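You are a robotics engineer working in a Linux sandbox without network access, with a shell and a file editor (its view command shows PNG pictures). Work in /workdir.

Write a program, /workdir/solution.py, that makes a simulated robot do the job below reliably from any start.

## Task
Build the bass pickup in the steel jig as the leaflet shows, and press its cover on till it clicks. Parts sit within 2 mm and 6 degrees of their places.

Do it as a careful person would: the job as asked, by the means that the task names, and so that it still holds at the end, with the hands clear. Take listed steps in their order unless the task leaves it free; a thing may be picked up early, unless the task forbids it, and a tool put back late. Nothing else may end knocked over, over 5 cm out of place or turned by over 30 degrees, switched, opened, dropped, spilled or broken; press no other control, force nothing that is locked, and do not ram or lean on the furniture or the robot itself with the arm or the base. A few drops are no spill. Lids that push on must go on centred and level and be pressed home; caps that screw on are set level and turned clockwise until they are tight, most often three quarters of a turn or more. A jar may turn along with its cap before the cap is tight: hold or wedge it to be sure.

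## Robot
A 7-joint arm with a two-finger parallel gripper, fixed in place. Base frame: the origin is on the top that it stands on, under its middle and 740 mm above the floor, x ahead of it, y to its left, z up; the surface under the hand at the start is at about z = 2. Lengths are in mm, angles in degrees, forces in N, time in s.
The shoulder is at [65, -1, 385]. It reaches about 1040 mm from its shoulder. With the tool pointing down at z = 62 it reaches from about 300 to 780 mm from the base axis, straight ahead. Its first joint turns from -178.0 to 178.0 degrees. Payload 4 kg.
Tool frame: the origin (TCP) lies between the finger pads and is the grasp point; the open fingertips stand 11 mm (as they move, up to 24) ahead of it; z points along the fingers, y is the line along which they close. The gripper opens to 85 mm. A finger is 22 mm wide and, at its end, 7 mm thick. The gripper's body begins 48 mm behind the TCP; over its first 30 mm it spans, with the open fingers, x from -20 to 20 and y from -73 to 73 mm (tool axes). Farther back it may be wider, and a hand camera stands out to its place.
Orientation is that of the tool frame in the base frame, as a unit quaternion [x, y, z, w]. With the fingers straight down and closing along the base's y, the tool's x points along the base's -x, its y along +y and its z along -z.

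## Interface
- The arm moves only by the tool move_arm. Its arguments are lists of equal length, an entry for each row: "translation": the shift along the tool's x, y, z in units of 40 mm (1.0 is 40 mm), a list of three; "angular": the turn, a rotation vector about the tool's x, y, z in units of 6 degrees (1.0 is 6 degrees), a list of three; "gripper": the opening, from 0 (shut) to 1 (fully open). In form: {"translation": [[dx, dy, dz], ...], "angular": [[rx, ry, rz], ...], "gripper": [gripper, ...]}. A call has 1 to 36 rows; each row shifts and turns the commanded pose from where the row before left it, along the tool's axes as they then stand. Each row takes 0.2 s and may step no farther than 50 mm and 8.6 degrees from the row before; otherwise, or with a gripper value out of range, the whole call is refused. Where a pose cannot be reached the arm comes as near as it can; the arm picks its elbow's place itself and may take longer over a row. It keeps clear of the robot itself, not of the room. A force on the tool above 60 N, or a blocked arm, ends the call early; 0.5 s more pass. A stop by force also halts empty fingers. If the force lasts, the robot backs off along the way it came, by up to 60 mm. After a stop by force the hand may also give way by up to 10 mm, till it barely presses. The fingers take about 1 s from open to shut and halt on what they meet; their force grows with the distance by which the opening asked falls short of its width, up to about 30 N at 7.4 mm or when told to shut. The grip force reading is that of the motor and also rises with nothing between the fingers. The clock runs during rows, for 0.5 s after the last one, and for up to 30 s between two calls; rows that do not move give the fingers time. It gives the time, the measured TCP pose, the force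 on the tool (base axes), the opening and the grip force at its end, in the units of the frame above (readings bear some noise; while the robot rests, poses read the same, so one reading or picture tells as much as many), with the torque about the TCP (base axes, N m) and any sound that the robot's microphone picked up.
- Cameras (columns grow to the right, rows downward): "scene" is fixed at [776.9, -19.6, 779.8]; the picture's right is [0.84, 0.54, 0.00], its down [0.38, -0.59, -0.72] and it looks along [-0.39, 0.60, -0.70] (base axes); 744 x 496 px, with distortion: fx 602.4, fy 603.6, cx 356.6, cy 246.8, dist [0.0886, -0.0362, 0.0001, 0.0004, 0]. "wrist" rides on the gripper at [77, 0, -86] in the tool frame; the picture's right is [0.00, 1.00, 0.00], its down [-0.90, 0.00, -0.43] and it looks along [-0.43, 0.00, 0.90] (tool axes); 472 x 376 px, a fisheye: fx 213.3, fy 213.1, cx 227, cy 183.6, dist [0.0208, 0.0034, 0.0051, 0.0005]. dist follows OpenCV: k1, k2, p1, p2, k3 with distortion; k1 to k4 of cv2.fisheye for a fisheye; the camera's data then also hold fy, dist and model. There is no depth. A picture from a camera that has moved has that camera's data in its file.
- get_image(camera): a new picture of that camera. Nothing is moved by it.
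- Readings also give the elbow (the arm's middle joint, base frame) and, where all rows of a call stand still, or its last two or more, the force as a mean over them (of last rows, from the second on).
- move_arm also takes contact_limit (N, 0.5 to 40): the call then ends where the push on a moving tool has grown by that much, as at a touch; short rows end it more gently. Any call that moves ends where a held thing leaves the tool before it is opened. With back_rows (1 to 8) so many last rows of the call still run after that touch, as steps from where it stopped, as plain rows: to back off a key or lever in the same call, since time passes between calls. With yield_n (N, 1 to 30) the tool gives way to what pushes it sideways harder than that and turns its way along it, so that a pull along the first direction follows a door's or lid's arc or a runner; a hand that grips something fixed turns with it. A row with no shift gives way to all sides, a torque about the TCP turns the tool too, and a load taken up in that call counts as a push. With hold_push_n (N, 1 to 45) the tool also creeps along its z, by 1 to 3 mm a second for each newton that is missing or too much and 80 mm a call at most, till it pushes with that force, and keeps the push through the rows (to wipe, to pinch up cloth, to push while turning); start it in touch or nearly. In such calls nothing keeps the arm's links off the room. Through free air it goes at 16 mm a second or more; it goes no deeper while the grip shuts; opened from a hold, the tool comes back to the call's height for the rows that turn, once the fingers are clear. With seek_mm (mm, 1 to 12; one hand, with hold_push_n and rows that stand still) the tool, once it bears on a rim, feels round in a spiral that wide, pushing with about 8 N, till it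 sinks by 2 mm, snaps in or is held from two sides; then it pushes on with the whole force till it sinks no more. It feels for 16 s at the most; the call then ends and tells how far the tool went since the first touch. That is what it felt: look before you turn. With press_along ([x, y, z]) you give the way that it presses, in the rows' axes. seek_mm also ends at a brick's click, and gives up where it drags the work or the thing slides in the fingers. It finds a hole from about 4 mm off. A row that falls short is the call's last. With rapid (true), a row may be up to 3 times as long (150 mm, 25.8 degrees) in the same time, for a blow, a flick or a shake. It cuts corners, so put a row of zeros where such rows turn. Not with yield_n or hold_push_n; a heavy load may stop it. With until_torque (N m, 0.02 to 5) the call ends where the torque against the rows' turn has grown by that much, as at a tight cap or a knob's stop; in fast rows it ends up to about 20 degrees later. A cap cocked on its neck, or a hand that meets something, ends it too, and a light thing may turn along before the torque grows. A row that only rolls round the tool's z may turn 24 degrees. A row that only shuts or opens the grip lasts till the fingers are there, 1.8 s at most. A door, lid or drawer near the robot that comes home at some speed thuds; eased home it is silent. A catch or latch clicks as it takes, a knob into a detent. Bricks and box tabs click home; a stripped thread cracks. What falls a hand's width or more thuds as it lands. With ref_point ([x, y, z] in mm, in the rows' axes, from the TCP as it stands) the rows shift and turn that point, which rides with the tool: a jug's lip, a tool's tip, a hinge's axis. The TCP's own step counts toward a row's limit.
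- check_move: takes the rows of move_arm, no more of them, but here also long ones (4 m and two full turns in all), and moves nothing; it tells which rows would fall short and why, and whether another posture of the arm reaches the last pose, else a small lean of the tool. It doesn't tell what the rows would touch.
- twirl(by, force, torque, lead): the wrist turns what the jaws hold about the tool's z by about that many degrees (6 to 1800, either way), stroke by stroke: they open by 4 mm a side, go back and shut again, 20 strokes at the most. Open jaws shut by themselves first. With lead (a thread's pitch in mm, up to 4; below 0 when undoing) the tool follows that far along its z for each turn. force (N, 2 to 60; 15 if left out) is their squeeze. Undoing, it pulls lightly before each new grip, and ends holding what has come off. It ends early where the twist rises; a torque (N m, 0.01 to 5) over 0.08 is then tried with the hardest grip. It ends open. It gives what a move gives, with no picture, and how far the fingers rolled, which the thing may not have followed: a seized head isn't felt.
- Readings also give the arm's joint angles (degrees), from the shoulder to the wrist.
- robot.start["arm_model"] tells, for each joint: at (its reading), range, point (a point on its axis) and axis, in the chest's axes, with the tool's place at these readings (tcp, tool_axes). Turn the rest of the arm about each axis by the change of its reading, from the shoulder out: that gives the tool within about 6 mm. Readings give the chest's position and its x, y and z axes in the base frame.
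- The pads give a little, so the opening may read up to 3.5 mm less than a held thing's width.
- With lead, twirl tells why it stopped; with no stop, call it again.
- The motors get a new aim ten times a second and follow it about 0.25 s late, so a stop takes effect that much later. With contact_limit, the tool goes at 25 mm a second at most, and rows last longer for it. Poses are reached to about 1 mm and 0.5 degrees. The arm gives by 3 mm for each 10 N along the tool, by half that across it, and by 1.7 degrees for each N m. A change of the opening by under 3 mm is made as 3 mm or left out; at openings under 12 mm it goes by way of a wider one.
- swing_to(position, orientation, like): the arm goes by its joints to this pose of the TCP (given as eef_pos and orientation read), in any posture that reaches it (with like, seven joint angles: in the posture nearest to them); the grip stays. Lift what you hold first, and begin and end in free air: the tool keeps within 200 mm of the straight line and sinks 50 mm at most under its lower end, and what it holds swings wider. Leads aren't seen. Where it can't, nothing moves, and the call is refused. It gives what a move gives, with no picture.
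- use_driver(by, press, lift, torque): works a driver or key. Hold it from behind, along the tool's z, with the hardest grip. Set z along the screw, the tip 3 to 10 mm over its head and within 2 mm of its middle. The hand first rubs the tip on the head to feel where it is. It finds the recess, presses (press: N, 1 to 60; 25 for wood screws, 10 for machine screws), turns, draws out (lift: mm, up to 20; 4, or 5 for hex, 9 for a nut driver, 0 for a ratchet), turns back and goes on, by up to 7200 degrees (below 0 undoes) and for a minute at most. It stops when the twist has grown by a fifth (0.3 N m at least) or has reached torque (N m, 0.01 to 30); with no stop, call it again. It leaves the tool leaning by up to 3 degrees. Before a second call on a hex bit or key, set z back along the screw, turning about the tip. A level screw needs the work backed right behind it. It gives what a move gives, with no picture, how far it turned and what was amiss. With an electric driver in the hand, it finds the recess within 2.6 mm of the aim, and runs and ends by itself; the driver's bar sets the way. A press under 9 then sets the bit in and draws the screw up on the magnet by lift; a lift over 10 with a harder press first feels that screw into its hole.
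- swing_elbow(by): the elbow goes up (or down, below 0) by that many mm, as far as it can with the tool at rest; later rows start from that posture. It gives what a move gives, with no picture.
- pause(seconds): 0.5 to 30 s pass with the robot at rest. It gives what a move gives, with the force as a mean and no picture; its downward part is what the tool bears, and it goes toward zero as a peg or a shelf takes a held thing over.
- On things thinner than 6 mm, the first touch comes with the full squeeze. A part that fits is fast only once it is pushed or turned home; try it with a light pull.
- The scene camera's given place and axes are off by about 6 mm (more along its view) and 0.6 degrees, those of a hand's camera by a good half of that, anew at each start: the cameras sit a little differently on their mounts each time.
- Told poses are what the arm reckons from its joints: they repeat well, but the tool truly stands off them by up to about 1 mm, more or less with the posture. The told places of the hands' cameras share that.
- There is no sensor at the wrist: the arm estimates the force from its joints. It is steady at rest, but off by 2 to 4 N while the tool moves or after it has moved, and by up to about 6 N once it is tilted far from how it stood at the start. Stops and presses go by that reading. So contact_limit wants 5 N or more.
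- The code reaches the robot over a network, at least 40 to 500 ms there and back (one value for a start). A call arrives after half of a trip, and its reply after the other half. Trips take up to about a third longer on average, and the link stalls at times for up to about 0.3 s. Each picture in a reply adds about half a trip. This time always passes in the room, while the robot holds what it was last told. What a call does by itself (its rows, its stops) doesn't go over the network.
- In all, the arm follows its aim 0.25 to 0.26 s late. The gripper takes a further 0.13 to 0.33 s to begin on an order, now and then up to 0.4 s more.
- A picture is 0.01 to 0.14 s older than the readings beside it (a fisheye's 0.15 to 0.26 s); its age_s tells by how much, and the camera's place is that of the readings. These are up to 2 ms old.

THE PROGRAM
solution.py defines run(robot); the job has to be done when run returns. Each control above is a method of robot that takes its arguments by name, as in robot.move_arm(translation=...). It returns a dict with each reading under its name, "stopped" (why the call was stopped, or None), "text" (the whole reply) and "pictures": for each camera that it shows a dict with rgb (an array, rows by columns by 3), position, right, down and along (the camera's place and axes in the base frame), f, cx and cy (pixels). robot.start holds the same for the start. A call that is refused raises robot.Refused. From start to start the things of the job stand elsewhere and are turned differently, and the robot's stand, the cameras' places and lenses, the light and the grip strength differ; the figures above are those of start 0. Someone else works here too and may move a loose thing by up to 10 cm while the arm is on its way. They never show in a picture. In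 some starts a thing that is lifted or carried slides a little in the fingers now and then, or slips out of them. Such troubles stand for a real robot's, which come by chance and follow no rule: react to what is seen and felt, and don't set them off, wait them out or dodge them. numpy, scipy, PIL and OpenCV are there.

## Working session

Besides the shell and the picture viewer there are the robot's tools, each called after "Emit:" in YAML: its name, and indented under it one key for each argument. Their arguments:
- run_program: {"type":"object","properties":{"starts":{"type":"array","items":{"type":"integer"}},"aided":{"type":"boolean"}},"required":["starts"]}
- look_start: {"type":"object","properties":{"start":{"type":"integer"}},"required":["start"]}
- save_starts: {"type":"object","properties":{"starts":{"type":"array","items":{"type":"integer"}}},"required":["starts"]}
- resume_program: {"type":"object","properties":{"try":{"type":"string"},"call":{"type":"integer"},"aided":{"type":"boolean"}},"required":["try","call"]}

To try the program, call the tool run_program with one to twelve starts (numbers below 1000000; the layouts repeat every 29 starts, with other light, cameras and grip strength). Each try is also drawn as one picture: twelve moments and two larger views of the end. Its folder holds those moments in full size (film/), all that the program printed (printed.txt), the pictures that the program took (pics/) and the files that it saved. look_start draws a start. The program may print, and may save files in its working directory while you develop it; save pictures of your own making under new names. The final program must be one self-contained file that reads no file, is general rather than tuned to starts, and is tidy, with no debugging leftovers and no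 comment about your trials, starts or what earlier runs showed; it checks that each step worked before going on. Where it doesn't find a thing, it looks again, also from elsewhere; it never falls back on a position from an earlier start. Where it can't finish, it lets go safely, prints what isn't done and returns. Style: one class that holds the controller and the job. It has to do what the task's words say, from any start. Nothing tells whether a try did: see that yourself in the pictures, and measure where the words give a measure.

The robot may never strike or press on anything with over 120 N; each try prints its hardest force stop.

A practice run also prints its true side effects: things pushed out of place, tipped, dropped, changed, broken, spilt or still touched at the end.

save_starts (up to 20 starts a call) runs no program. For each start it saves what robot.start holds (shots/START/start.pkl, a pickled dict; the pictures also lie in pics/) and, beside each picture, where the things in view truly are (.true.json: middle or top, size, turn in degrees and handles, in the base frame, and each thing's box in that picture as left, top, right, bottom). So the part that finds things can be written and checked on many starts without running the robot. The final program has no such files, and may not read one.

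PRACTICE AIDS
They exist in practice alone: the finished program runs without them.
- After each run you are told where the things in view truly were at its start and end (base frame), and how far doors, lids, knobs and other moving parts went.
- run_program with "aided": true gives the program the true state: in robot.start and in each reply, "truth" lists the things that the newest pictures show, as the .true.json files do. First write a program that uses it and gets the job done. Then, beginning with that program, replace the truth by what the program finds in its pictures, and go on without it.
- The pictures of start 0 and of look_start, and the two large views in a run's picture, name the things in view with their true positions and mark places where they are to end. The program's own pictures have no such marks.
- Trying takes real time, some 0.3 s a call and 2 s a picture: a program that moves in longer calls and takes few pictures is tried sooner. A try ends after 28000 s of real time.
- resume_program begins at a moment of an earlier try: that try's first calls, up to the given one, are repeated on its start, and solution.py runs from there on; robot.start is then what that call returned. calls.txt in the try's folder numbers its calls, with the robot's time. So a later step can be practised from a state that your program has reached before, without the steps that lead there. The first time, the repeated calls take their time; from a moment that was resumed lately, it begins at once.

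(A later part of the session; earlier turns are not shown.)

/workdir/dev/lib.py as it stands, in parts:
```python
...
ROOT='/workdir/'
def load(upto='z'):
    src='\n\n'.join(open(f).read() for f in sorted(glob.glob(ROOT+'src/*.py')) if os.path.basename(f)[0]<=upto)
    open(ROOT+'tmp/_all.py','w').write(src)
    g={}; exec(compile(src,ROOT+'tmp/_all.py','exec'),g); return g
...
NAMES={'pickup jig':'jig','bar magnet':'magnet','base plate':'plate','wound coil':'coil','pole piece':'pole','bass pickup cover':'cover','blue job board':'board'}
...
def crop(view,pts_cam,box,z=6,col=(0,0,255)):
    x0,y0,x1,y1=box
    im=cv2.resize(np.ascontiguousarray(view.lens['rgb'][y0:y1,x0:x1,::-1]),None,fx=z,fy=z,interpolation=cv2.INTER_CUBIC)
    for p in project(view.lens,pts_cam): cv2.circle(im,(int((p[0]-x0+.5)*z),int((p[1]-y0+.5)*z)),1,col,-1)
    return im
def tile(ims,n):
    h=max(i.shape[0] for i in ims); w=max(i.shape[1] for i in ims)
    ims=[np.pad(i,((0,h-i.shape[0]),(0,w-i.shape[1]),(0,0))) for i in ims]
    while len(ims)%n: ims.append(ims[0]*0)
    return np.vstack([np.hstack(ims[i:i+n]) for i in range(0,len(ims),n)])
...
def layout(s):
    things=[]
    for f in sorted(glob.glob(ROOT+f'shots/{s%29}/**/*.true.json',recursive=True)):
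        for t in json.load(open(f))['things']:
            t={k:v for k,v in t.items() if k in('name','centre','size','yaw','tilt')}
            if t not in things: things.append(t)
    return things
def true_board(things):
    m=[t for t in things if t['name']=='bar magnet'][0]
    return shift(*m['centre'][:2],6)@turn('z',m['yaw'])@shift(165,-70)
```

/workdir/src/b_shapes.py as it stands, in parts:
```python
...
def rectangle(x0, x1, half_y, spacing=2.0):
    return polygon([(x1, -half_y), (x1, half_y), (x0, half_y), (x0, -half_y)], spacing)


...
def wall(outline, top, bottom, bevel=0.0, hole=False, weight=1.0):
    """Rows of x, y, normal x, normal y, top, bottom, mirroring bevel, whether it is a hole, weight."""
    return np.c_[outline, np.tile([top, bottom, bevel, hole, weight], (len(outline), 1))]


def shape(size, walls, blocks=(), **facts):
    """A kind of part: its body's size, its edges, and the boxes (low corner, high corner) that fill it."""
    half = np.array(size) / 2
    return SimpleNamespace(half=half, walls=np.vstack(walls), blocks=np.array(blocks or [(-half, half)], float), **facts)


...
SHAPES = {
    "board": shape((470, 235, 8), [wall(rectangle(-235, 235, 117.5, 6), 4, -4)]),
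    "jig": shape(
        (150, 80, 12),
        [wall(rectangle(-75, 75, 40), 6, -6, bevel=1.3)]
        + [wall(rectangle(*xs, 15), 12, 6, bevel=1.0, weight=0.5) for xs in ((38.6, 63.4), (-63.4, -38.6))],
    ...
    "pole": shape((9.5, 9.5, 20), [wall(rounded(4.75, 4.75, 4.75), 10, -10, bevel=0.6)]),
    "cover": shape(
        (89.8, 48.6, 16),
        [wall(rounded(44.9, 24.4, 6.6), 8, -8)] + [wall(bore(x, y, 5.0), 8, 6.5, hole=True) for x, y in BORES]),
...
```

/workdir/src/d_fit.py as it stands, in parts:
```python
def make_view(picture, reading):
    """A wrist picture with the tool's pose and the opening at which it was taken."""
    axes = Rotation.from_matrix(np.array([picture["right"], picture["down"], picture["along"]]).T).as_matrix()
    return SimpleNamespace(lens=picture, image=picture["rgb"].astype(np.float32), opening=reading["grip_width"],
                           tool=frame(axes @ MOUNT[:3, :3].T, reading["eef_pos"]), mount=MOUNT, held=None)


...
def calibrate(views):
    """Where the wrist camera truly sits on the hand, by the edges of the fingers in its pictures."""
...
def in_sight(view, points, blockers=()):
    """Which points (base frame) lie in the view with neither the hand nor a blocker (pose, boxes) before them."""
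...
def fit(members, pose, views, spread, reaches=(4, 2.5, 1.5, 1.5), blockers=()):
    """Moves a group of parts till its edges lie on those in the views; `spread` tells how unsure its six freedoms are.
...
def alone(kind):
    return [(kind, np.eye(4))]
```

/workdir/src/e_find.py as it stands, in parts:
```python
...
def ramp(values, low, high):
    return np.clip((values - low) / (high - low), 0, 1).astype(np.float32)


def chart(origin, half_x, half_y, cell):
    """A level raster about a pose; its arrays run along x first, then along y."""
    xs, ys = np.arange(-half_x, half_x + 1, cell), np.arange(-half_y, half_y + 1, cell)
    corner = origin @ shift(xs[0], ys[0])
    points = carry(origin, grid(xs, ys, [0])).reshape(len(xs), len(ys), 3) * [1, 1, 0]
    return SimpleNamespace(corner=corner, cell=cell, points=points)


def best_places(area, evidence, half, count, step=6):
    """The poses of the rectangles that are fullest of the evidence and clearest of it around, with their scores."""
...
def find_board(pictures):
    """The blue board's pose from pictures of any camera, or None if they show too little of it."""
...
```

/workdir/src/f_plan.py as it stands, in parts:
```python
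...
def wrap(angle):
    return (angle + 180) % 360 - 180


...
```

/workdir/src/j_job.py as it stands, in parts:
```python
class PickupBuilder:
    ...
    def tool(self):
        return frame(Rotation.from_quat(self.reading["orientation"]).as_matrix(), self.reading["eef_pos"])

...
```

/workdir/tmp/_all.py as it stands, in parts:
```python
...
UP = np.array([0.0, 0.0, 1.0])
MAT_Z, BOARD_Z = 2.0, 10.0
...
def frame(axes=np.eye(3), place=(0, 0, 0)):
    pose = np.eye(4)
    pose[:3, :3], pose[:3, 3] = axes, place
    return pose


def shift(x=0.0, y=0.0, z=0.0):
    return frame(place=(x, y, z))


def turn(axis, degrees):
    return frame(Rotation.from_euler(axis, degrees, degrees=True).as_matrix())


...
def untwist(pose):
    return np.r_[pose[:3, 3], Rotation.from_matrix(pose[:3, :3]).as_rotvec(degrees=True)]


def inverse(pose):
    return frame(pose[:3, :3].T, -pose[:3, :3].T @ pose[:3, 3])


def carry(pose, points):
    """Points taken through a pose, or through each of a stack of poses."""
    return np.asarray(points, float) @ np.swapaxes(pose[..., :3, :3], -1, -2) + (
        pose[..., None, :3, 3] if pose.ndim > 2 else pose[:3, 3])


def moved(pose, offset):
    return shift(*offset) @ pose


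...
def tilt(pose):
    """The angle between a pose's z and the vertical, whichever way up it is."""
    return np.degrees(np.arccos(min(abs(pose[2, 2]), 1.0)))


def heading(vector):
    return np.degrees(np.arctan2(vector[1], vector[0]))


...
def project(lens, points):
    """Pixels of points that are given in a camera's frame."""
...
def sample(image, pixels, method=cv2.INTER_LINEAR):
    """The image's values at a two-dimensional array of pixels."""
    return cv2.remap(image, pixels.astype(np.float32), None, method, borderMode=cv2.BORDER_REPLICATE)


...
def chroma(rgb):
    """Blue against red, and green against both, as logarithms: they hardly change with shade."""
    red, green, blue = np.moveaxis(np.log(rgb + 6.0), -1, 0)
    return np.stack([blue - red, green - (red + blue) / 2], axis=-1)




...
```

Emit:
run_program:
  starts: [2,3,7,8,10,11,13,14,16,17,18,20]

```text
start 2: the program ran to its end; ended at 20 s after 12 calls; force stops 0; side effects: none; picture: runs/009_start2/film.png
truly, at the start (base frame, mm): pickup jig middle [548.0, 131.0, 23.0], turned 45.0 degrees; bar magnet middle [361.0, 85.0, 21.0], turned 45.0 degrees; base plate middle [425.0, 215.0, 21.0], turned 121.0 degrees; wound coil middle [778.0, 212.0, 14.0], turned -91.0 degrees; wound coil middle [654.0, 101.0, 15.0], turned -69.0 degrees; pole piece middle [554.0, -10.0, 12.0], turned 128.0 degrees; pole piece middle [324.0, 108.0, 20.0], turned -115.0 degrees; pole piece middle [310.0, 45.0, 20.0], turned -147.0 degrees; pole piece middle [379.0, 158.0, 20.0], turned 117.0 degrees; pole piece middle [576.0, 8.0, 12.0], turned 136.0 degrees; pole piece middle [541.0, 261.0, 20.0], turned -48.0 degrees; pole piece middle [367.0, 30.0, 20.0], turned 156.0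 degrees; pole piece middle [461.0, -17.0, 20.0], turned -121.0 degrees; bass pickup cover middle [677.0, 311.0, 18.0], turned -28.0 degrees; fret oil bottle middle [409.0, -155.0, 43.0], turned 45.0 degrees; wax jar middle [356.0, -208.0, 25.0], turned 45.0 degrees
truly, at the end (base frame, mm): pickup jig middle [548.0, 131.0, 23.0], turned 45.0 degrees; bar magnet middle [361.0, 85.0, 21.0], turned 45.0 degrees; base plate middle [425.0, 215.0, 21.0], turned 121.0 degrees; wound coil middle [778.0, 212.0, 14.0], turned -91.0 degrees; wound coil middle [654.0, 101.0, 15.0], turned -69.0 degrees; pole piece middle [554.0, -10.0, 12.0], turned 128.0 degrees; pole piece middle [324.0, 108.0, 20.0], turned -115.0 degrees; pole piece middle [310.0, 45.0, 20.0], turned -147.0 degrees; pole piece middle [379.0, 158.0, 20.0], turned 117.0 degrees; pole piece middle [576.0, 8.0, 12.0], turned 136.0 degrees; pole piece middle [541.0, 261.0, 20.0], turned -48.0 degrees; pole piece middle [367.0, 30.0, 20.0], turned 156.0 degrees; pole piece middle [461.0, -17.0, 20.0], turned -121.0 degrees; bass pickup cover middle [677.0, 311.0, 18.0], turned -28.0 degrees; blue job board middle [527.0, 152.0, 10.0], turned 45.0 degrees; maple caddy middle [794.0, 419.0, 13.0], turned 45.0 degrees

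start 3: the program ran to its end; ended at 0 s after 1 calls; force stops 0; side effects: none; picture: runs/009_start3/film.png
truly, at the start (base frame, mm): pickup jig middle [445.0, 430.0, 23.0], turned 90.0 degrees; bar magnet middle [345.0, 265.0, 21.0], turned 90.0 degrees; base plate middle [352.0, 494.0, 22.0], turned -99.0 degrees; wound coil middle [547.0, 395.0, 14.0], turned -47.0 degrees; wound coil middle [437.0, 572.0, 17.0], turned 48.0 degrees; pole piece middle [281.0, 186.0, 12.0], turned -87.0 degrees; pole piece middle [337.0, 204.0, 20.0], turned -170.0 degrees; pole piece middle [420.0, 207.0, 20.0], turned 91.0 degrees; pole piece middle [379.0, 260.0, 20.0], turned -96.0 degrees; pole piece middle [550.0, 302.0, 12.0], turned 137.0 degrees; pole piece middle [307.0, 581.0, 20.0], turned 51.0 degrees; pole piece middle [391.0, 317.0, 20.0], turned 167.0 degrees; pole piece middle [277.0, 405.0, 12.0], turned 27.0 degrees; bass pickup cover middle [537.0, 618.0, 17.0], turned 149.0 degrees; pick tin middle [472.0, 55.0, 30.0], turned 90.0 degrees; wax jar middle [549.0, 55.0, 25.0], turned 90.0 degrees
truly, at the end (base frame, mm): pickup jig middle [445.0, 430.0, 23.0], turned 90.0 degrees; bar magnet middle [345.0, 265.0, 21.0], turned 90.0 degrees; base plate middle [352.0, 494.0, 22.0], turned -99.0 degrees; wound coil middle [547.0, 395.0, 14.0], turned -47.0 degrees; wound coil middle [437.0, 572.0, 17.0], turned 48.0 degrees; pole piece middle [281.0, 186.0, 12.0], turned -87.0 degrees; pole piece middle [337.0, 204.0, 20.0], turned -170.0 degrees; pole piece middle [420.0, 207.0, 20.0], turned 91.0 degrees; pole piece middle [379.0, 260.0, 20.0], turned -96.0 degrees; pole piece middle [550.0, 302.0, 12.0], turned 137.0 degrees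; pole piece middle [307.0, 581.0, 20.0], turned 51.0 degrees; pole piece middle [391.0, 317.0, 20.0], turned 167.0 degrees; pole piece middle [277.0, 405.0, 12.0], turned 27.0 degrees; bass pickup cover middle [537.0, 618.0, 17.0], turned 149.0 degrees; pick tin middle [472.0, 55.0, 30.0], turned 90.0 degrees; wax jar middle [549.0, 55.0, 25.0], turned 90.0 degrees
Traceback (most recent call last):
  File "solution.py", line 502, in call
    try: reply=getattr(s._r,name)(**kw)
               ~~~~~~~~~~~~~~~~~~^^^^^^
Refused: translation must be a list of 1 to 36 entries

start 7: the program ran to its end; ended at 16 s after 12 calls; force stops 0; side effects: none; picture: runs/009_start7/film.png
truly, at the start (base frame, mm): pickup jig middle [435.0, 418.0, 23.0], turned 78.0 degrees; bar magnet middle [245.0, 265.0, 21.0], turned 90.0 degrees; base plate middle [210.0, 414.0, 21.0], turned -11.0 degrees; wound coil middle [446.0, 643.0, 12.0], turned 90.0 degrees; wound coil middle [188.0, 571.0, 14.0], turned 105.0 degrees; pole piece middle [427.0, 306.0, 20.0], turned -39.0 degrees; pole piece middle [231.0, 196.0, 20.0], turned -64.0 degrees; pole piece middle [390.0, 535.0, 20.0], turned 59.0 degrees; pole piece middle [369.0, 171.0, 12.0], turned 67.0 degrees; pole piece middle [302.0, 303.0, 20.0], turned 157.0 degrees; pole piece middle [209.0, 329.0, 20.0], turned -114.0 degrees; pole piece middle [177.0, 326.0, 12.0], turned -121.0 degrees; pole piece middle [177.0, 493.0, 12.0], turned 134.0 degrees; bass pickup cover middle [326.0, 611.0, 18.0], turned 86.0 degrees; leaflet middle [-66.0, 448.0, 133.0], turned 91.0 degrees; blue job board middle [315.0, 430.0, 10.0], turned 90.0 degrees
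truly, at the end (base frame, mm): pickup jig middle [435.0, 418.0, 23.0], turned 78.0 degrees; bar magnet middle [245.0, 265.0, 21.0], turned 90.0 degrees; base plate middle [210.0, 414.0, 21.0], turned -11.0 degrees; wound coil middle [446.0, 643.0, 12.0], turned 90.0 degrees; wound coil middle [188.0, 571.0, 14.0], turned 105.0 degrees; pole piece middle [427.0, 306.0, 20.0], turned -39.0 degrees; pole piece middle [231.0, 196.0, 20.0], turned -64.0 degrees; pole piece middle [390.0, 535.0, 20.0], turned 59.0 degrees; pole piece middle [369.0, 171.0, 12.0], turned 67.0 degrees; pole piece middle [302.0, 303.0, 20.0], turned 157.0 degrees; pole piece middle [209.0, 329.0, 20.0], turned -114.0 degrees; pole piece middle [177.0, 326.0, 12.0], turned -121.0 degrees; pole piece middle [177.0, 493.0, 12.0], turned 134.0 degrees; bass pickup cover middle [326.0, 611.0, 18.0], turned 86.0 degrees; blue job board middle [315.0, 430.0, 10.0], turned 90.0 degrees; maple caddy middle [315.0, 808.0, 13.0], turned 90.0 degrees

start 8: the program ran to its end; ended at 15 s after 12 calls; force stops 0; side effects: none; picture: runs/009_start8/film.png
truly, at the start (base frame, mm): pickup jig middle [445.0, 480.0, 23.0], turned 90.0 degrees; bar magnet middle [345.0, 315.0, 21.0], turned 90.0 degrees; base plate middle [312.0, 464.0, 21.0], turned 2.0 degrees; wound coil middle [548.0, 560.0, 14.0], turned 6.0 degrees; wound coil middle [529.0, 703.0, 17.0], turned -147.0 degrees; pole piece middle [421.0, 379.0, 20.0], turned -66.0 degrees; pole piece middle [380.0, 372.0, 20.0], turned -111.0 degrees; pole piece middle [286.0, 377.0, 12.0], turned -27.0 degrees; pole piece middle [545.0, 420.0, 7.0], turned -90.0 degrees; pole piece middle [424.0, 341.0, 20.0],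 turned -94.0 degrees; pole piece middle [310.0, 587.0, 20.0], turned 71.0 degrees; pole piece middle [459.0, 233.0, 7.0], turned 0.0 degrees; pole piece middle [474.0, 326.0, 20.0], turned -73.0 degrees; bass pickup cover middle [340.0, 669.0, 18.0], turned 25.0 degrees; pick tin middle [472.0, 105.0, 30.0], turned 90.0 degrees; wax jar middle [549.0, 105.0, 25.0], turned 90.0 degrees
truly, at the end (base frame, mm): pickup jig middle [445.0, 480.0, 23.0], turned 90.0 degrees; bar magnet middle [345.0, 315.0, 21.0], turned 90.0 degrees; base plate middle [312.0, 464.0, 21.0], turned 2.0 degrees; wound coil middle [548.0, 560.0, 14.0], turned 6.0 degrees; wound coil middle [529.0, 703.0, 17.0], turned -147.0 degrees; pole piece middle [421.0, 379.0, 20.0], turned -66.0 degrees; pole piece middle [380.0, 372.0, 20.0], turned -111.0 degrees; pole piece middle [286.0, 377.0, 12.0], turned -27.0 degrees; pole piece middle [545.0, 420.0, 7.0], turned -90.0 degrees; pole piece middle [424.0, 341.0, 20.0], turned -94.0 degrees; pole piece middle [310.0, 587.0, 20.0], turned 71.0 degrees; pole piece middle [459.0, 233.0, 7.0], turned 0.0 degrees; pole piece middle [474.0, 326.0, 20.0], turned -73.0 degrees; bass pickup cover middle [340.0, 669.0, 18.0], turned 25.0 degrees; blue job board middle [415.0, 480.0, 10.0], turned 90.0 degrees; maple caddy middle [415.0, 858.0, 13.0], turned 90.0 degrees

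start 10: the program ran to its end; ended at 15 s after 12 calls; force stops 0; side effects: none; picture: runs/009_start10/film.png
truly, at the start (base frame, mm): pickup jig middle [445.0, 480.0, 23.0], turned 90.0 degrees; bar magnet middle [345.0, 315.0, 21.0], turned 90.0 degrees; base plate middle [288.0, 527.0, 19.0], turned 158.0 degrees; wound coil middle [522.0, 650.0, 17.0], turned -57.0 degrees; wound coil middle [302.0, 690.0, 17.0], turned -114.0 degrees; pole piece middle [554.0, 356.0, 12.0], turned -97.0 degrees; pole piece middle [546.0, 499.0, 7.0], turned -91.0 degrees; pole piece middle [447.0, 324.0, 20.0], turned -24.0 degrees; pole piece middle [520.0, 432.0, 20.0], turned -145.0 degrees; pole piece middle [543.0, 303.0, 12.0], turned -8.0 degrees; pole piece middle [317.0, 390.0, 20.0], turned 163.0 degrees; pole piece middle [378.0, 553.0, 20.0], turned -104.0 degrees; pole piece middle [407.0, 265.0, 20.0], turned -158.0 degrees; bass pickup cover middle [438.0, 663.0, 18.0], turned -106.0 degrees; blue job board middle [415.0, 480.0, 10.0], turned 90.0 degrees; polish bottle middle [480.0, 180.0, 52.0], turned 90.0 degrees
truly, at the end (base frame, mm): pickup jig middle [445.0, 480.0, 23.0], turned 90.0 degrees; bar magnet middle [345.0, 315.0, 21.0], turned 90.0 degrees; base plate middle [288.0, 527.0, 19.0], turned 158.0 degrees; wound coil middle [522.0, 650.0, 17.0], turned -57.0 degrees; wound coil middle [302.0, 690.0, 17.0], turned -114.0 degrees; pole piece middle [554.0, 356.0, 12.0], turned -97.0 degrees; pole piece middle [546.0, 499.0, 7.0], turned -91.0 degrees; pole piece middle [447.0, 324.0, 20.0], turned -24.0 degrees; pole piece middle [520.0, 432.0, 20.0], turned -145.0 degrees; pole piece middle [543.0, 303.0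, 12.0], turned -8.0 degrees; pole piece middle [317.0, 390.0, 20.0], turned 163.0 degrees; pole piece middle [378.0, 553.0, 20.0], turned -104.0 degrees; pole piece middle [407.0, 265.0, 20.0], turned -158.0 degrees; bass pickup cover middle [438.0, 663.0, 18.0], turned -106.0 degrees; blue job board middle [415.0, 480.0, 10.0], turned 90.0 degrees; maple caddy middle [415.0, 858.0, 13.0], turned 90.0 degrees

start 11: the program ran to its end; ended at 15 s after 12 calls; force stops 0; side effects: none; picture: runs/009_start11/film.png
truly, at the start (base frame, mm): pickup jig middle [466.0, 462.0, 23.0], turned -3.0 degrees; bar magnet middle [295.0, 365.0, 21.0], turned 90.0 degrees; base plate middle [246.0, 524.0, 18.0], turned 84.0 degrees; wound coil middle [478.0, 733.0, 17.0], turned 43.0 degrees; wound coil middle [395.0, 695.0, 17.0], turned 90.0 degrees; pole piece middle [456.0, 572.0, 20.0], turned -112.0 degrees; pole piece middle [427.0, 549.0, 20.0], turned -150.0 degrees; pole piece middle [339.0, 388.0, 20.0], turned -85.0 degrees; pole piece middle [500.0, 542.0, 12.0], turned 19.0 degrees; pole piece middle [234.0, 430.0, 7.0], turned 90.0 degrees; pole piece middle [235.0, 370.0, 7.0], turned -90.0 degrees; pole piece middle [334.0, 437.0, 20.0], turned 133.0 degrees; pole piece middle [451.0, 317.0, 21.0], turned 92.0 degrees; bass pickup cover middle [304.0, 629.0, 18.0], turned 4.0 degrees; polish bottle middle [430.0, 230.0, 52.0], turned 90.0 degrees; pick tin middle [422.0, 155.0, 30.0], turned 90.0 degrees
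truly, at the end (base frame, mm): pickup jig middle [466.0, 462.0, 23.0], turned -3.0 degrees; bar magnet middle [295.0, 365.0, 21.0], turned 90.0 degrees; base plate middle [246.0, 524.0, 18.0], turned 84.0 degrees; wound coil middle [478.0, 733.0, 17.0], turned 43.0 degrees; wound coil middle [395.0, 695.0, 17.0], turned 90.0 degrees; pole piece middle [456.0, 572.0, 20.0], turned -112.0 degrees; pole piece middle [427.0, 549.0, 20.0], turned -150.0 degrees; pole piece middle [339.0, 388.0, 20.0], turned -85.0 degrees; pole piece middle [500.0, 542.0, 12.0], turned 19.0 degrees; pole piece middle [234.0, 430.0, 7.0], turned 90.0 degrees; pole piece middle [235.0, 370.0, 7.0], turned -90.0 degrees; pole piece middle [334.0, 437.0, 20.0], turned 133.0 degrees; pole piece middle [451.0, 317.0, 21.0], turned 92.0 degrees; bass pickup cover middle [304.0, 629.0, 18.0], turned 4.0 degrees; blue job board middle [365.0, 530.0, 10.0], turned 90.0 degrees; maple caddy middle [365.0, 908.0, 13.0], turned 90.0 degrees

start 13: the program ran to its end; ended at 20 s after 12 calls; force stops 0; side effects: none; picture: runs/009_start13/film.png
truly, at the start (base frame, mm): pickup jig middle [348.0, 611.0, 23.0], turned -89.0 degrees; bar magnet middle [245.0, 415.0, 21.0], turned 90.0 degrees; base plate middle [258.0, 589.0, 23.0], turned -95.0 degrees; wound coil middle [449.0, 516.0, 9.0], turned -99.0 degrees; wound coil middle [419.0, 673.0, 17.0], turned -97.0 degrees; pole piece middle [356.0, 332.0, 7.0], turned 180.0 degrees; pole piece middle [182.0, 560.0, 12.0], turned 45.0 degrees; pole piece middle [203.0, 459.0, 20.0], turned -7.0 degrees; pole piece middle [176.0, 658.0, 12.0], turned 35.0 degrees; pole piece middle [215.0, 490.0, 20.0], turned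 50.0 degrees; pole piece middle [287.0, 471.0, 20.0], turned -35.0 degrees; pole piece middle [186.0, 355.0, 12.0], turned -81.0 degrees; pole piece middle [329.0, 725.0, 20.0], turned 177.0 degrees; bass pickup cover middle [323.0, 781.0, 18.0], turned -166.0 degrees; leaflet middle [-148.0, 685.0, 133.0], turned 100.0 degrees
truly, at the end (base frame, mm): pickup jig middle [348.0, 611.0, 23.0], turned -89.0 degrees; bar magnet middle [245.0, 415.0, 21.0], turned 90.0 degrees; base plate middle [258.0, 589.0, 23.0], turned -95.0 degrees; wound coil middle [449.0, 516.0, 9.0], turned -99.0 degrees; wound coil middle [419.0, 673.0, 17.0], turned -97.0 degrees; pole piece middle [356.0, 332.0, 7.0], turned 180.0 degrees; pole piece middle [182.0, 560.0, 12.0], turned 45.0 degrees; pole piece middle [203.0, 459.0, 20.0], turned -7.0 degrees; pole piece middle [176.0, 658.0, 12.0], turned 35.0 degrees; pole piece middle [215.0, 490.0, 20.0], turned 50.0 degrees; pole piece middle [287.0, 471.0, 20.0], turned -35.0 degrees; pole piece middle [186.0, 355.0, 12.0], turned -81.0 degrees; pole piece middle [329.0, 725.0, 20.0], turned 177.0 degrees; bass pickup cover middle [323.0, 781.0, 18.0], turned -166.0 degrees; blue job board middle [315.0, 580.0, 10.0], turned 90.0 degrees; maple caddy middle [315.0, 958.0, 13.0], turned 90.0 degrees

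start 14: the program ran to its end; ended at 14 s after 12 calls; force stops 0; side effects: none; picture: runs/009_start14/film.png
truly, at the start (base frame, mm): pickup jig middle [395.0, 430.0, 23.0], turned 90.0 degrees; bar magnet middle [295.0, 265.0, 21.0], turned 90.0 degrees; base plate middle [268.0, 443.0, 24.0], turned 52.0 degrees; wound coil middle [307.0, 557.0, 17.0], turned -2.0 degrees; wound coil middle [287.0, 646.0, 17.0], turned -144.0 degrees; pole piece middle [504.0, 258.0, 12.0], turned -135.0 degrees; pole piece middle [331.0, 311.0, 20.0], turned 57.0 degrees; pole piece middle [501.0, 645.0, 12.0], turned -143.0 degrees; pole piece middle [254.0, 297.0, 20.0], turned -126.0 degrees; pole piece middle [378.0, 298.0, 20.0], turned -15.0 degrees; pole piece middle [456.0, 313.0, 20.0], turned -132.0 degrees; pole piece middle [278.0, 180.0, 7.0], turned 180.0 degrees; pole piece middle [321.0, 173.0, 12.0], turned -84.0 degrees; bass pickup cover middle [497.0, 381.0, 16.0], turned -128.0 degrees; fret oil bottle middle [499.0, 130.0, 43.0], turned 90.0 degrees; polish bottle middle [430.0, 130.0, 52.0], turned 90.0 degrees
truly, at the end (base frame, mm): pickup jig middle [395.0, 430.0, 23.0], turned 90.0 degrees; bar magnet middle [295.0, 265.0, 21.0], turned 90.0 degrees; base plate middle [268.0, 443.0, 24.0], turned 52.0 degrees; wound coil middle [307.0, 557.0, 17.0], turned -2.0 degrees; wound coil middle [287.0, 646.0, 17.0], turned -144.0 degrees; pole piece middle [504.0, 258.0, 12.0], turned -135.0 degrees; pole piece middle [331.0, 311.0, 20.0], turned 57.0 degrees; pole piece middle [501.0, 645.0, 12.0], turned -143.0 degrees; pole piece middle [254.0, 297.0, 20.0], turned -126.0 degrees; pole piece middle [378.0, 298.0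, 20.0], turned -15.0 degrees; pole piece middle [456.0, 313.0, 20.0], turned -132.0 degrees; pole piece middle [278.0, 180.0, 7.0], turned 180.0 degrees; pole piece middle [321.0, 173.0, 12.0], turned -84.0 degrees; bass pickup cover middle [497.0, 381.0, 16.0], turned -128.0 degrees; blue job board middle [365.0, 430.0, 10.0], turned 90.0 degrees; maple caddy middle [365.0, 808.0, 13.0], turned 90.0 degrees

start 16: the program ran to its end; ended at 18 s after 12 calls; force stops 0; side effects: none; picture: runs/009_start16/film.png
truly, at the start (base frame, mm): pickup jig middle [412.0, 559.0, 23.0], turned -52.0 degrees; bar magnet middle [245.0, 415.0, 21.0], turned 90.0 degrees; base plate middle [288.0, 543.0, 16.0], turned -89.0 degrees; wound coil middle [376.0, 681.0, 17.0], turned 20.0 degrees; wound coil middle [194.0, 575.0, 16.0], turned 50.0 degrees; pole piece middle [227.0, 329.0, 12.0], turned 138.0 degrees; pole piece middle [179.0, 479.0, 12.0], turned -100.0 degrees; pole piece middle [431.0, 747.0, 20.0], turned 73.0 degrees; pole piece middle [176.0, 393.0, 12.0], turned -45.0 degrees; pole piece middle [176.0, 664.0, 12.0], turned -93.0 degrees; pole piece middle [389.0, 321.0, 12.0], turned 3.0 degrees; pole piece middle [325.0, 449.0, 20.0], turned -86.0 degrees; pole piece middle [449.0, 421.0, 12.0], turned -136.0 degrees; bass pickup cover middle [290.0, 760.0, 18.0], turned -159.0 degrees; polish bottle middle [380.0, 280.0, 52.0], turned 90.0 degrees; fret oil bottle middle [449.0, 280.0, 43.0], turned 90.0 degrees
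truly, at the end (base frame, mm): pickup jig middle [412.0, 559.0, 23.0], turned -52.0 degrees; bar magnet middle [245.0, 415.0, 21.0], turned 90.0 degrees; base plate middle [288.0, 543.0, 16.0], turned -89.0 degrees; wound coil middle [376.0, 681.0, 17.0], turned 20.0 degrees; wound coil middle [194.0, 575.0, 16.0], turned 50.0 degrees; pole piece middle [227.0, 329.0, 12.0], turned 138.0 degrees; pole piece middle [179.0, 479.0, 12.0], turned -100.0 degrees; pole piece middle [431.0, 747.0, 20.0], turned 73.0 degrees; pole piece middle [176.0, 393.0, 12.0], turned -45.0 degrees; pole piece middle [176.0, 664.0, 12.0], turned -93.0 degrees; pole piece middle [389.0, 321.0, 12.0], turned 3.0 degrees; pole piece middle [325.0, 449.0, 20.0], turned -86.0 degrees; pole piece middle [449.0, 421.0, 12.0], turned -136.0 degrees; bass pickup cover middle [290.0, 760.0, 18.0], turned -159.0 degrees; blue job board middle [315.0, 580.0, 10.0], turned 90.0 degrees; maple caddy middle [315.0, 958.0, 13.0], turned 90.0 degrees

start 17: the program ran to its end; ended at 17 s after 12 calls; force stops 0; side effects: none; picture: runs/009_start17/film.png
truly, at the start (base frame, mm): pickup jig middle [689.0, 60.0, 23.0], turned 45.0 degrees; bar magnet middle [502.0, 14.0, 21.0], turned 45.0 degrees; base plate middle [641.0, 223.0, 18.0], turned -81.0 degrees; wound coil middle [833.0, 62.0, 14.0], turned -156.0 degrees; wound coil middle [884.0, 165.0, 17.0], turned -97.0 degrees; pole piece middle [693.0, -79.0, 7.0], turned -134.0 degrees; pole piece middle [793.0, 10.0, 12.0], turned -134.0 degrees; pole piece middle [545.0, -9.0, 20.0], turned -160.0 degrees; pole piece middle [561.0, -136.0, 20.0], turned -125.0 degrees; pole piece middle [530.0, -59.0, 20.0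], turned 113.0 degrees; pole piece middle [728.0, 175.0, 20.0], turned -123.0 degrees; pole piece middle [737.0, -42.0, 12.0], turned -46.0 degrees; pole piece middle [489.0, -89.0, 7.0], turned -45.0 degrees; bass pickup cover middle [794.0, 230.0, 18.0], turned 154.0 degrees; leaflet middle [408.0, 490.0, 133.0], turned 38.0 degrees
truly, at the end (base frame, mm): pickup jig middle [689.0, 60.0, 23.0], turned 45.0 degrees; bar magnet middle [502.0, 14.0, 21.0], turned 45.0 degrees; base plate middle [641.0, 223.0, 18.0], turned -81.0 degrees; wound coil middle [833.0, 62.0, 14.0], turned -156.0 degrees; wound coil middle [884.0, 165.0, 17.0], turned -97.0 degrees; pole piece middle [693.0, -79.0, 7.0], turned -134.0 degrees; pole piece middle [793.0, 10.0, 12.0], turned -134.0 degrees; pole piece middle [545.0, -9.0, 20.0], turned -160.0 degrees; pole piece middle [561.0, -136.0, 20.0], turned -125.0 degrees; pole piece middle [530.0, -59.0, 20.0], turned 113.0 degrees; pole piece middle [728.0, 175.0, 20.0], turned -123.0 degrees; pole piece middle [737.0, -42.0, 12.0], turned -46.0 degrees; pole piece middle [489.0, -89.0, 7.0], turned -45.0 degrees; bass pickup cover middle [794.0, 230.0, 18.0], turned 154.0 degrees; blue job board middle [668.0, 81.0, 10.0], turned 45.0 degrees; maple caddy middle [936.0, 349.0, 13.0], turned 45.0 degrees

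start 18: the program ran to its end; ended at 16 s after 12 calls; force stops 0; side effects: none; picture: runs/009_start18/film.png
truly, at the start (base frame, mm): pickup jig middle [395.0, 530.0, 23.0], turned 90.0 degrees; bar magnet middle [295.0, 365.0, 21.0], turned 90.0 degrees; base plate middle [260.0, 486.0, 22.0], turned -88.0 degrees; wound coil middle [504.0, 728.0, 14.0], turned -151.0 degrees; wound coil middle [395.0, 695.0, 17.0], turned 90.0 degrees; pole piece middle [495.0, 321.0, 7.0], turned 90.0 degrees; pole piece middle [328.0, 272.0, 12.0], turned 10.0 degrees; pole piece middle [299.0, 631.0, 20.0], turned -147.0 degrees; pole piece middle [466.0, 550.0, 20.0], turned 55.0 degrees; pole piece middle [333.0, 600.0, 20.0], turned -17.0 degrees; pole piece middle [329.0, 346.0, 20.0], turned -174.0 degrees; pole piece middle [371.0, 403.0, 20.0], turned 89.0 degrees; pole piece middle [504.0, 525.0, 12.0], turned 3.0 degrees; bass pickup cover middle [315.0, 695.0, 18.0], turned 90.0 degrees; blue job board middle [365.0, 530.0, 10.0], turned 90.0 degrees; leaflet middle [-103.0, 656.0, 133.0], turned 107.0 degrees
truly, at the end (base frame, mm): pickup jig middle [395.0, 530.0, 23.0], turned 90.0 degrees; bar magnet middle [295.0, 365.0, 21.0], turned 90.0 degrees; base plate middle [260.0, 486.0, 22.0], turned -88.0 degrees; wound coil middle [504.0, 728.0, 14.0], turned -151.0 degrees; wound coil middle [395.0, 695.0, 17.0], turned 90.0 degrees; pole piece middle [495.0, 321.0, 7.0], turned 90.0 degrees; pole piece middle [328.0, 272.0, 12.0], turned 10.0 degrees; pole piece middle [299.0, 631.0, 20.0], turned -147.0 degrees; pole piece middle [466.0, 550.0, 20.0], turned 55.0 degrees; pole piece middle [333.0, 600.0, 20.0], turned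 -17.0 degrees; pole piece middle [329.0, 346.0, 20.0], turned -174.0 degrees; pole piece middle [371.0, 403.0, 20.0], turned 89.0 degrees; pole piece middle [504.0, 525.0, 12.0], turned 3.0 degrees; bass pickup cover middle [315.0, 695.0, 18.0], turned 90.0 degrees; blue job board middle [365.0, 530.0, 10.0], turned 90.0 degrees; maple caddy middle [365.0, 908.0, 13.0], turned 90.0 degrees

start 20: the program ran to its end; ended at 18 s after 12 calls; force stops 0; side effects: none; picture: runs/009_start20/film.png
truly, at the start (base frame, mm): pickup jig middle [413.0, 604.0, 23.0], turned 46.0 degrees; bar magnet middle [245.0, 415.0, 21.0], turned 90.0 degrees; base plate middle [192.0, 628.0, 19.0], turned -177.0 degrees; wound coil middle [400.0, 745.0, 17.0], turned 90.0 degrees; wound coil middle [308.0, 728.0, 17.0], turned 23.0 degrees; pole piece middle [288.0, 474.0, 20.0], turned -26.0 degrees; pole piece middle [202.0, 521.0, 20.0], turned -3.0 degrees; pole piece middle [453.0, 429.0, 12.0], turned -170.0 degrees; pole piece middle [222.0, 323.0, 12.0], turned 46.0 degrees; pole piece middle [184.0, 567.0, 12.0], turned -32.0 degrees; pole piece middle [402.0, 332.0, 7.0], turned -180.0 degrees; pole piece middle [211.0, 419.0, 20.0], turned 97.0 degrees; pole piece middle [334.0, 330.0, 7.0], turned 180.0 degrees; bass pickup cover middle [176.0, 731.0, 15.0], turned 110.0 degrees; polish bottle middle [380.0, 280.0, 52.0], turned 90.0 degrees; fret oil bottle middle [449.0, 280.0, 43.0], turned 90.0 degrees
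truly, at the end (base frame, mm): pickup jig middle [413.0, 604.0, 23.0], turned 46.0 degrees; bar magnet middle [245.0, 415.0, 21.0], turned 90.0 degrees; base plate middle [192.0, 628.0, 19.0], turned -177.0 degrees; wound coil middle [400.0, 745.0, 17.0], turned 90.0 degrees; wound coil middle [308.0, 728.0, 17.0], turned 23.0 degrees; pole piece middle [288.0, 474.0, 20.0], turned -26.0 degrees; pole piece middle [202.0, 521.0, 20.0], turned -3.0 degrees; pole piece middle [453.0, 429.0, 12.0], turned -170.0 degrees; pole piece middle [222.0, 323.0, 12.0], turned 46.0 degrees; pole piece middle [184.0, 567.0, 12.0], turned -32.0 degrees; pole piece middle [402.0, 332.0, 7.0], turned -180.0 degrees; pole piece middle [211.0, 419.0, 20.0], turned 97.0 degrees; pole piece middle [334.0, 330.0, 7.0], turned 180.0 degrees; bass pickup cover middle [176.0, 731.0, 15.0], turned 110.0 degrees; blue job board middle [315.0, 580.0, 10.0], turned 90.0 degrees; maple caddy middle [315.0, 958.0, 13.0], turned 90.0 degrees
```

```bash
cd /workdir/dev && cat >> lib.py <<'E'
def tap(path):
    out=[]
    with open(path,'rb') as f:
        while True:
            try: n,kw,r=pickle.load(f)
            except EOFError: return out
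            if isinstance(r,dict) and r.get('pictures'):
                for p in r['pictures'].values(): p['rgb']=cv2.imdecode(p['rgb'],1)
            out.append((n,kw,r))
def tap_views(path):
    vs=[]
    for i,(n,kw,r) in enumerate(tap(path)):
        if not isinstance(r,dict): continue
        if 'eef_pos' in r: last=r
        if n=='get_image' and 'wrist' in r['pictures']: vs.append(make_view(r['pictures']['wrist'],last)); vs[-1].call=i; vs[-1].truth=r.get('truth')
    return vs
def surveys(only=None):
    for d in sorted(glob.glob(ROOT+'runs/*_start*')):
        run_,s=d.split('/')[-1].split('_start'); s=int(s)
        if only and s not in only: continue
        if run_=='008': vs=[make_view(l[1],l[2]) for l in pickle.load(open(d+'/shots.pkl','rb'))[0][:6]]
        elif run_>='009' and os.path.exists(d+'/tap.pkl'): vs=tap_views(d+'/tap.pkl')[:6]
        else: continue
        if len(vs)<6: continue
        m=calibrate(vs)
        for v in vs: v.mount=m
        yield s,vs
E
python - <<'E'
from lib import *
for s in range(29):
    st=pickle.load(open(ROOT+f'shots/{s}/start.pkl','rb')); T=frame(Rotation.from_quat(st['orientation']).as_matrix(),st['eef_pos'])
    print(s,np.round(st['eef_pos']).astype(int).tolist(),round(st['joint angles'][6]),round(wrap(heading(T[:,0])-heading(T[:,3]))),end=' | ')
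rows=[]
for s,vs in surveys():
    for t in layout(s):
        if t['name']=='pole piece' and t['tilt']>10:
            ims=[]
            for v in vs:
                P=np.array([t['centre']],float)
                if in_sight(v,P)[0] and len(ims)<3:
                    c=project(v.lens,carry(inverse(v.tool@v.mount),P))[0].astype(int); c=np.clip(c,16,[455,359])
                    ims.append(crop(v,P[:0],(c[0]-16,c[1]-16,c[0]+16,c[1]+16),4))
            while len(ims)<3: ims.append(ims[0]*0)
            rows.append(np.pad(np.hstack(ims),((0,4),(0,8),(0,0)),constant_values=255))
cv2.imwrite(ROOT+'tmp/a.png',tile(rows,3))
E
```

```text
0 [126, 405, 354] 97 107 | 1 [466, 280, 346] 137 149 | 2 [478, -230, 358] -137 -154 | 3 [494, -32, 354] 142 -176 | 4 [2, 495, 287] 80 90 | 5 [352, 386, 270] 124 132 | 6 [518, 292, 298] 138 151 | 7 [34, 486, 258] 82 94 | 8 [508, 48, 308] 139 175 | 9 [225, 401, 350] 110 119 | 10 [306, 404, 330] 118 127 | 11 [430, 176, 308] 138 158 | 12 [367, 225, 312] 137 149 | 13 [-88, 451, 349] 63 79 | 14 [538, 177, 283] 140 162 | 15 [93, 467, 314] 91 101 | 16 [342, 423, 322] 120 129 | 17 [340, 265, 338] 134 142 | 18 [188, 510, 270] 98 110 | 19 [425, 166, 285] 138 159 | 20 [323, 379, 334] 122 130 | 21 [460, 157, 292] 137 161 | 22 [194, 508, 272] 99 111 | 23 [566, 61, 272] 143 174 | 24 [231, 380, 293] 111 121 | 25 [386, 174, 300] 138 156 | 26 [28, 429, 354] 84 94 | 27 [262, 381, 324] 116 125 | 28 [-92, 451, 294] 64 79 | 
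```

View /workdir/tmp/a.png

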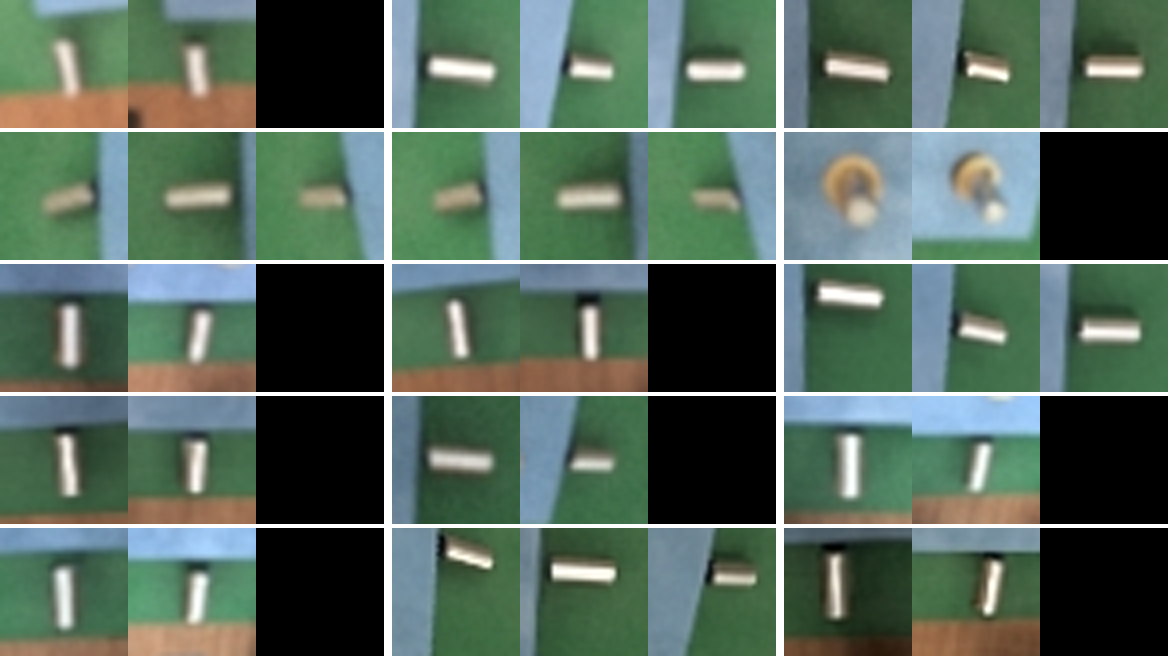

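```bash
cd /workdir && python - <<'E'
s=open('src/b_shapes.py').read()
s=s.replace('''    "cover": shape(
''','''    "lying pole": shape((20, 9.5, 9.5), [wall(rectangle(-9.6, 9.6, 3.4, 1.0), 1.7, 1.7)]),
    "cover": shape(
''')
open('src/b_shapes.py','w').write(s)
E
cat >> src/e_find.py <<'E'


def colours(view):
    """How far each pixel is grey, dark, brass, board or mat, and wood; the board in the picture sets the white."""
    rgb = cv2.GaussianBlur(view.image, (0, 0), 0.6)
    tint, light = chroma(rgb), rgb.mean(axis=2)
    board = (tint[..., 0] > 0.25) & (np.abs(tint[..., 1]) < 0.17) & (light > 50)
    if board.sum() > 500:
        tint, light = tint - np.median(tint[board], axis=0) + [0.45, 0.02], light * 125 / np.median(light[board])
    blue, green = tint[..., 0], tint[..., 1]
    warm = ramp(-blue, 0.3, 0.5)
    ground = ramp(blue / 0.45 + green / 0.55, 0.35, 0.75) * (1 - warm)
    grey = 1 - ground - warm
    brass = np.maximum(ramp(green - 0.25 * blue, 0.25, 0.45) * warm, ramp(rgb[..., 1], 225, 245) * 0.7)
    wood = ramp(-blue, 0.25, 0.35) * ramp(blue, -1.0, -0.85) * ramp(-np.abs(green + 0.05), -0.17, -0.1) * ramp(light, 50, 65)
    dark = (1 - ground) * ramp(-light, -125, -95)
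    return dict(grey=grey, dark=dark, light=grey * ramp(light, 95, 135), brass=brass, ground=ground, wood=wood)


def overhead(views, area, height):
    """Each colour as the views show it on a level at that height: stacks of maps, not a number where unseen."""
    points, stacks = area.points + height * UP, {}
    for view in views:
        pixels = project(view.lens, carry(inverse(view.tool @ view.mount), points))
        seen = in_sight(view, points, view.held)
        for name, image in view.colours.items():
            stacks.setdefault(name, []).append(np.where(seen, sample(image, pixels), np.nan))
    return {name: np.array(stack) for name, stack in stacks.items()}


def mean_map(stack):
    return (np.nansum(stack, axis=0) / (np.isfinite(stack).sum(axis=0) + 0.05)).astype(np.float32)


def ground_height(board, points):
    on_board = np.all(np.abs(carry(inverse(board), points)[..., :2]) < SHAPES["board"].half[:2], axis=-1)
    return np.where(on_board, BOARD_Z, MAT_Z)


def footprint(area, kind, pose, margin):
    """The cells that lie under a part."""
    local = carry(inverse(turn("z", heading(pose[:, 0]))), area.points - pose[:3, 3])
    half = np.abs(turn("z", -heading(pose[:, 0]))[:3, :3] @ pose[:3, :3]) @ SHAPES[kind].half
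    return np.all(np.abs(local[..., :2]) < half[:2] + margin, axis=-1)


LOOSE = np.array([6, 6, 6, 12, 12, 8.0])
COLOUR = {"jig": "grey", "plate": "brass", "cover": "light", "magnet": "dark", "coil": "dark"}


def fit_loose(kind, place, views):
    """The best fit of a part near a place on the plan, whatever it rests on."""
    half = SHAPES[kind].half
    stances = [shift(z=BOARD_Z + half[2] + rise) for rise in (-8, 0, 8)]
    stances += [shift(z=BOARD_Z + half[2] + rise) @ turn(axis, angle) for rise in (-2, 5) for axis in "xy" for angle in (-12, 12)]
    if kind == "coil":
        stances += [shift(z=height + half[1]) @ turn("x", 90) for height in (MAT_Z, BOARD_Z)]
    flat = moved(place, [0, 0, -place[2, 3]])
    rough = [fit(alone(kind), flat @ stance, views, LOOSE, (6, 4, 2.5)) for stance in stances]
    rough.sort(key=lambda found: -found[1])
    return max((fit(alone(kind), pose, views, LOOSE, (3, 2, 1.5, 1.5)) for pose, _ in rough[:3]), key=lambda found: found[1])
E
cd dev && cat > tfind.py <<'E'
from lib import *
import time
np.set_printoptions(precision=1,suppress=True,linewidth=200)
cache=ROOT+'tmp/surveys.pkl'
for s,vs in surveys(list(map(int,sys.argv[1:]))):
    t0=time.time(); L=layout(s); B0=true_board(L)
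    for v in vs: v.colours=colours(v); v.held=[]
    st=pickle.load(open(ROOT+f'shots/{s%29}/start.pkl','rb')); b=find_board(list(st['pictures'].values()))
    b,sc=fit(alone('board'),b,vs,np.array([15,15,.5,.1,.1,3]),(16,12,8,5,3,2))
    area=chart(b,340,260,2); maps={k:mean_map(m) for k,m in overhead(vs,area,21).items()}
    print(s,'board',untwist(inverse(B0)@b)[[0,1,2,5]],round(sc,2),end=' ')
    free=np.ones(area.points.shape[:2],np.float32)
    for kind in ('jig','plate','cover','magnet','coil','coil'):
        pl=best_places(area,maps[COLOUR[kind]]*free,SHAPES[kind].half,2)
        pose,sc=fit_loose(kind,pl[0][0],vs); free[footprint(area,kind,pose,3)]=0
        T=min((t for t in L if NAMES.get(t['name'])==kind),key=lambda t:np.linalg.norm(t['centre']-pose[:3,3]))
        e=(pose@shift(z={'jig':7,'plate':4.5}.get(kind,0)))[:3,3]-T['centre']; et=tilt(pose)-min(T['tilt'],180-T['tilt'])
        bad=np.linalg.norm(e)>2 or abs(et)>3
        print(kind[:2],'%.2f/%.2f %.2f'%(pl[0][1],pl[1][1],sc),('BAD %s %.0f/%d'%(e,tilt(pose),T['tilt']) if bad else ''),end='|')
    print(round(time.time()-t0))
E
python tfind.py
```

```text
29 board [-0.  -0.1 -1.6  0. ] 0.86 ji 0.95/0.44 0.76 |pl 0.60/0.37 0.71 |co 0.81/0.43 0.72 |ma 0.97/0.70 0.85 BAD [-0.1  0.1 -2.1] 2/0|co 0.83/0.81 0.61 |co 0.81/0.61 0.78 |3
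30 board [-0.   0.5 -1.5  0. ] 0.83 ji 0.98/0.43 0.84 |pl 0.62/0.46 0.85 |co 0.83/0.44 0.93 |ma 0.98/0.75 0.86 |co 0.83/0.83 0.77 |co 0.83/0.61 0.79 |3
44 board [-0.7  0.4 -1.7 -0. ] 0.87 ji 0.98/0.47 0.83 |pl 0.65/0.50 0.80 |co 0.80/0.48 0.88 |ma 0.98/0.66 0.89 |co 0.83/0.66 0.86 |co 0.66/0.60 0.54 BAD [-10.  230.   13.4] 8/90|3
50 board [-0.2 -0.5 -1.5 -0. ] 0.85 ji 0.98/0.45 0.84 |pl 0.64/0.50 0.81 |co 0.81/0.43 0.87 |ma 0.97/0.67 0.85 |co 0.85/0.76 0.77 |co 0.76/0.71 0.70 |3
52 board [-0.2 -0.4 -1.8 -0. ] 0.87 ji 0.98/0.43 0.87 |pl 0.68/0.49 0.84 |co 0.77/0.45 0.93 |ma 0.98/0.70 0.85 |co 0.86/0.82 0.85 |co 0.82/0.62 0.82 |3
55 board [-0.4 -0.4 -1.8 -0. ] 0.81 ji 0.97/0.43 0.86 |pl 0.68/0.49 0.82 |co 0.78/0.45 0.94 |ma 0.98/0.74 0.92 |co 0.87/0.85 0.80 |co 0.85/0.63 0.77 |3
10 board [ 0.1 -0.3 -1.2 -0. ] 0.81 ji 0.98/0.45 0.89 |pl 0.68/0.50 0.89 |co 0.80/0.43 0.92 |ma 0.98/0.80 0.87 |co 0.88/0.83 0.83 |co 0.83/0.59 0.79 BAD [-0.6  0.2 -2.1] 4/0|3
11 board [ 0.9 -1.3 -0.8  0. ] 0.75 ji 0.83/0.42 0.71 BAD [1.3 0.9 1.3] 0/0|pl 0.61/0.41 0.81 BAD [ 1.3  1.1 -1.8] 19/19|co 0.84/0.45 0.79 |ma 0.97/0.71 0.85 |co 0.88/0.87 0.69 BAD [ 1.8  1.2 -0.7] 2/0|co 0.87/0.64 0.79 BAD [ 1.5  1.  -1.1] 2/0|3
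13 board [ 0.1 -0.3 -1.3 -0. ] 0.89 ji 0.97/0.42 0.86 |pl 0.48/0.46 0.89 |co 0.84/0.48 0.89 |ma 0.97/0.73 0.86 |co 0.80/0.74 0.79 |co 0.74/0.70 0.76 |3
14 board [ 0.7 -0.2 -1.   0.1] 0.77 ji 0.98/0.43 0.84 |pl 0.70/0.47 0.88 |co 0.83/0.38 0.85 |ma 0.98/0.71 0.87 |co 0.83/0.83 0.82 |co 0.83/0.60 0.74 BAD [-0.2  0.8 -0.3] 3/0|3
16 board [5.3 2.3 5.7 0.1] 0.67 ji 0.82/0.45 0.76 BAD [-2.2  6.2  9.3] 1/0|pl 0.51/0.46 0.85 BAD [-2.3  5.9  7. ] 3/0|co 0.64/0.36 0.75 BAD [-2.3  4.8 10.1] 1/0|ma 0.96/0.78 0.85 BAD [-2.2  5.3  6.2] 2/0|co 0.87/0.84 0.61 BAD [-2.5  5.5  5.8] 16/14|co 0.84/0.72 0.63 BAD [-2.9  6.2 10.6] 1/0|3
17 board [ 0.2  0.4 -1.2  0. ] 0.79 ji 0.98/0.43 0.85 |pl 0.69/0.49 0.89 |co 0.84/0.42 0.94 |ma 0.98/0.79 0.88 |co 0.88/0.84 0.77 |co 0.84/0.61 0.82 |3
18 board [ 1.2  0.4 -1.   0. ] 0.84 ji 0.98/0.44 0.84 |pl 0.54/0.51 0.81 |co 0.82/0.44 0.91 |ma 0.97/0.70 0.87 |co 0.86/0.76 0.82 |co 0.76/0.60 0.73 |3
2 board [ 0.9  0.7 -0.7  0.1] 0.79 ji 0.98/0.46 0.79 |pl 0.65/0.50 0.82 |co 0.81/0.44 0.92 BAD [0.8 2.  1.1] 1/0|ma 0.97/0.71 0.85 |co 0.85/0.80 0.77 BAD [1.3 1.6 0.4] 10/10|co 0.80/0.69 0.75 BAD [1.4 1.7 1.1] 8/9|3
20 board [-0.4  0.5 -1.8  0. ] 0.74 ji 0.92/0.43 0.83 |pl 0.62/0.41 0.86 BAD [-0.3 -0.8 -2.1] 13/13|co 0.79/0.43 0.91 |ma 0.97/0.73 0.91 |co 0.84/0.80 0.83 |co 0.80/0.69 0.82 |3
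7 board [ 0.9  0.3 -1.  -0. ] 0.7 ji 0.88/0.43 0.78 |pl 0.69/0.49 0.86 |co 0.82/0.44 0.93 |ma 0.98/0.78 0.86 |co 0.87/0.63 0.68 |co 0.63/0.58 0.47 BAD [ -0.7 118.6   6.4] 21/90|3
8 board [6.7 5.2 5.4 0.6] 0.28 ji 0.86/0.46 0.45 BAD [-4.4  9.9  8.6] 3/0|pl 0.70/0.47 0.48 BAD [-3.7  4.7  9.5] 14/11|co 0.60/0.33 0.61 BAD [-5.1  4.9  9.3] 5/0|ma 0.85/0.67 0.59 BAD [-4.4  3.3  4.6] 4/0|co 0.84/0.77 0.79 BAD [-4.3 12.   6.4] 1/0|co 0.77/0.69 0.57 BAD [ 1.   9.9 -2.5] 84/8|3
```

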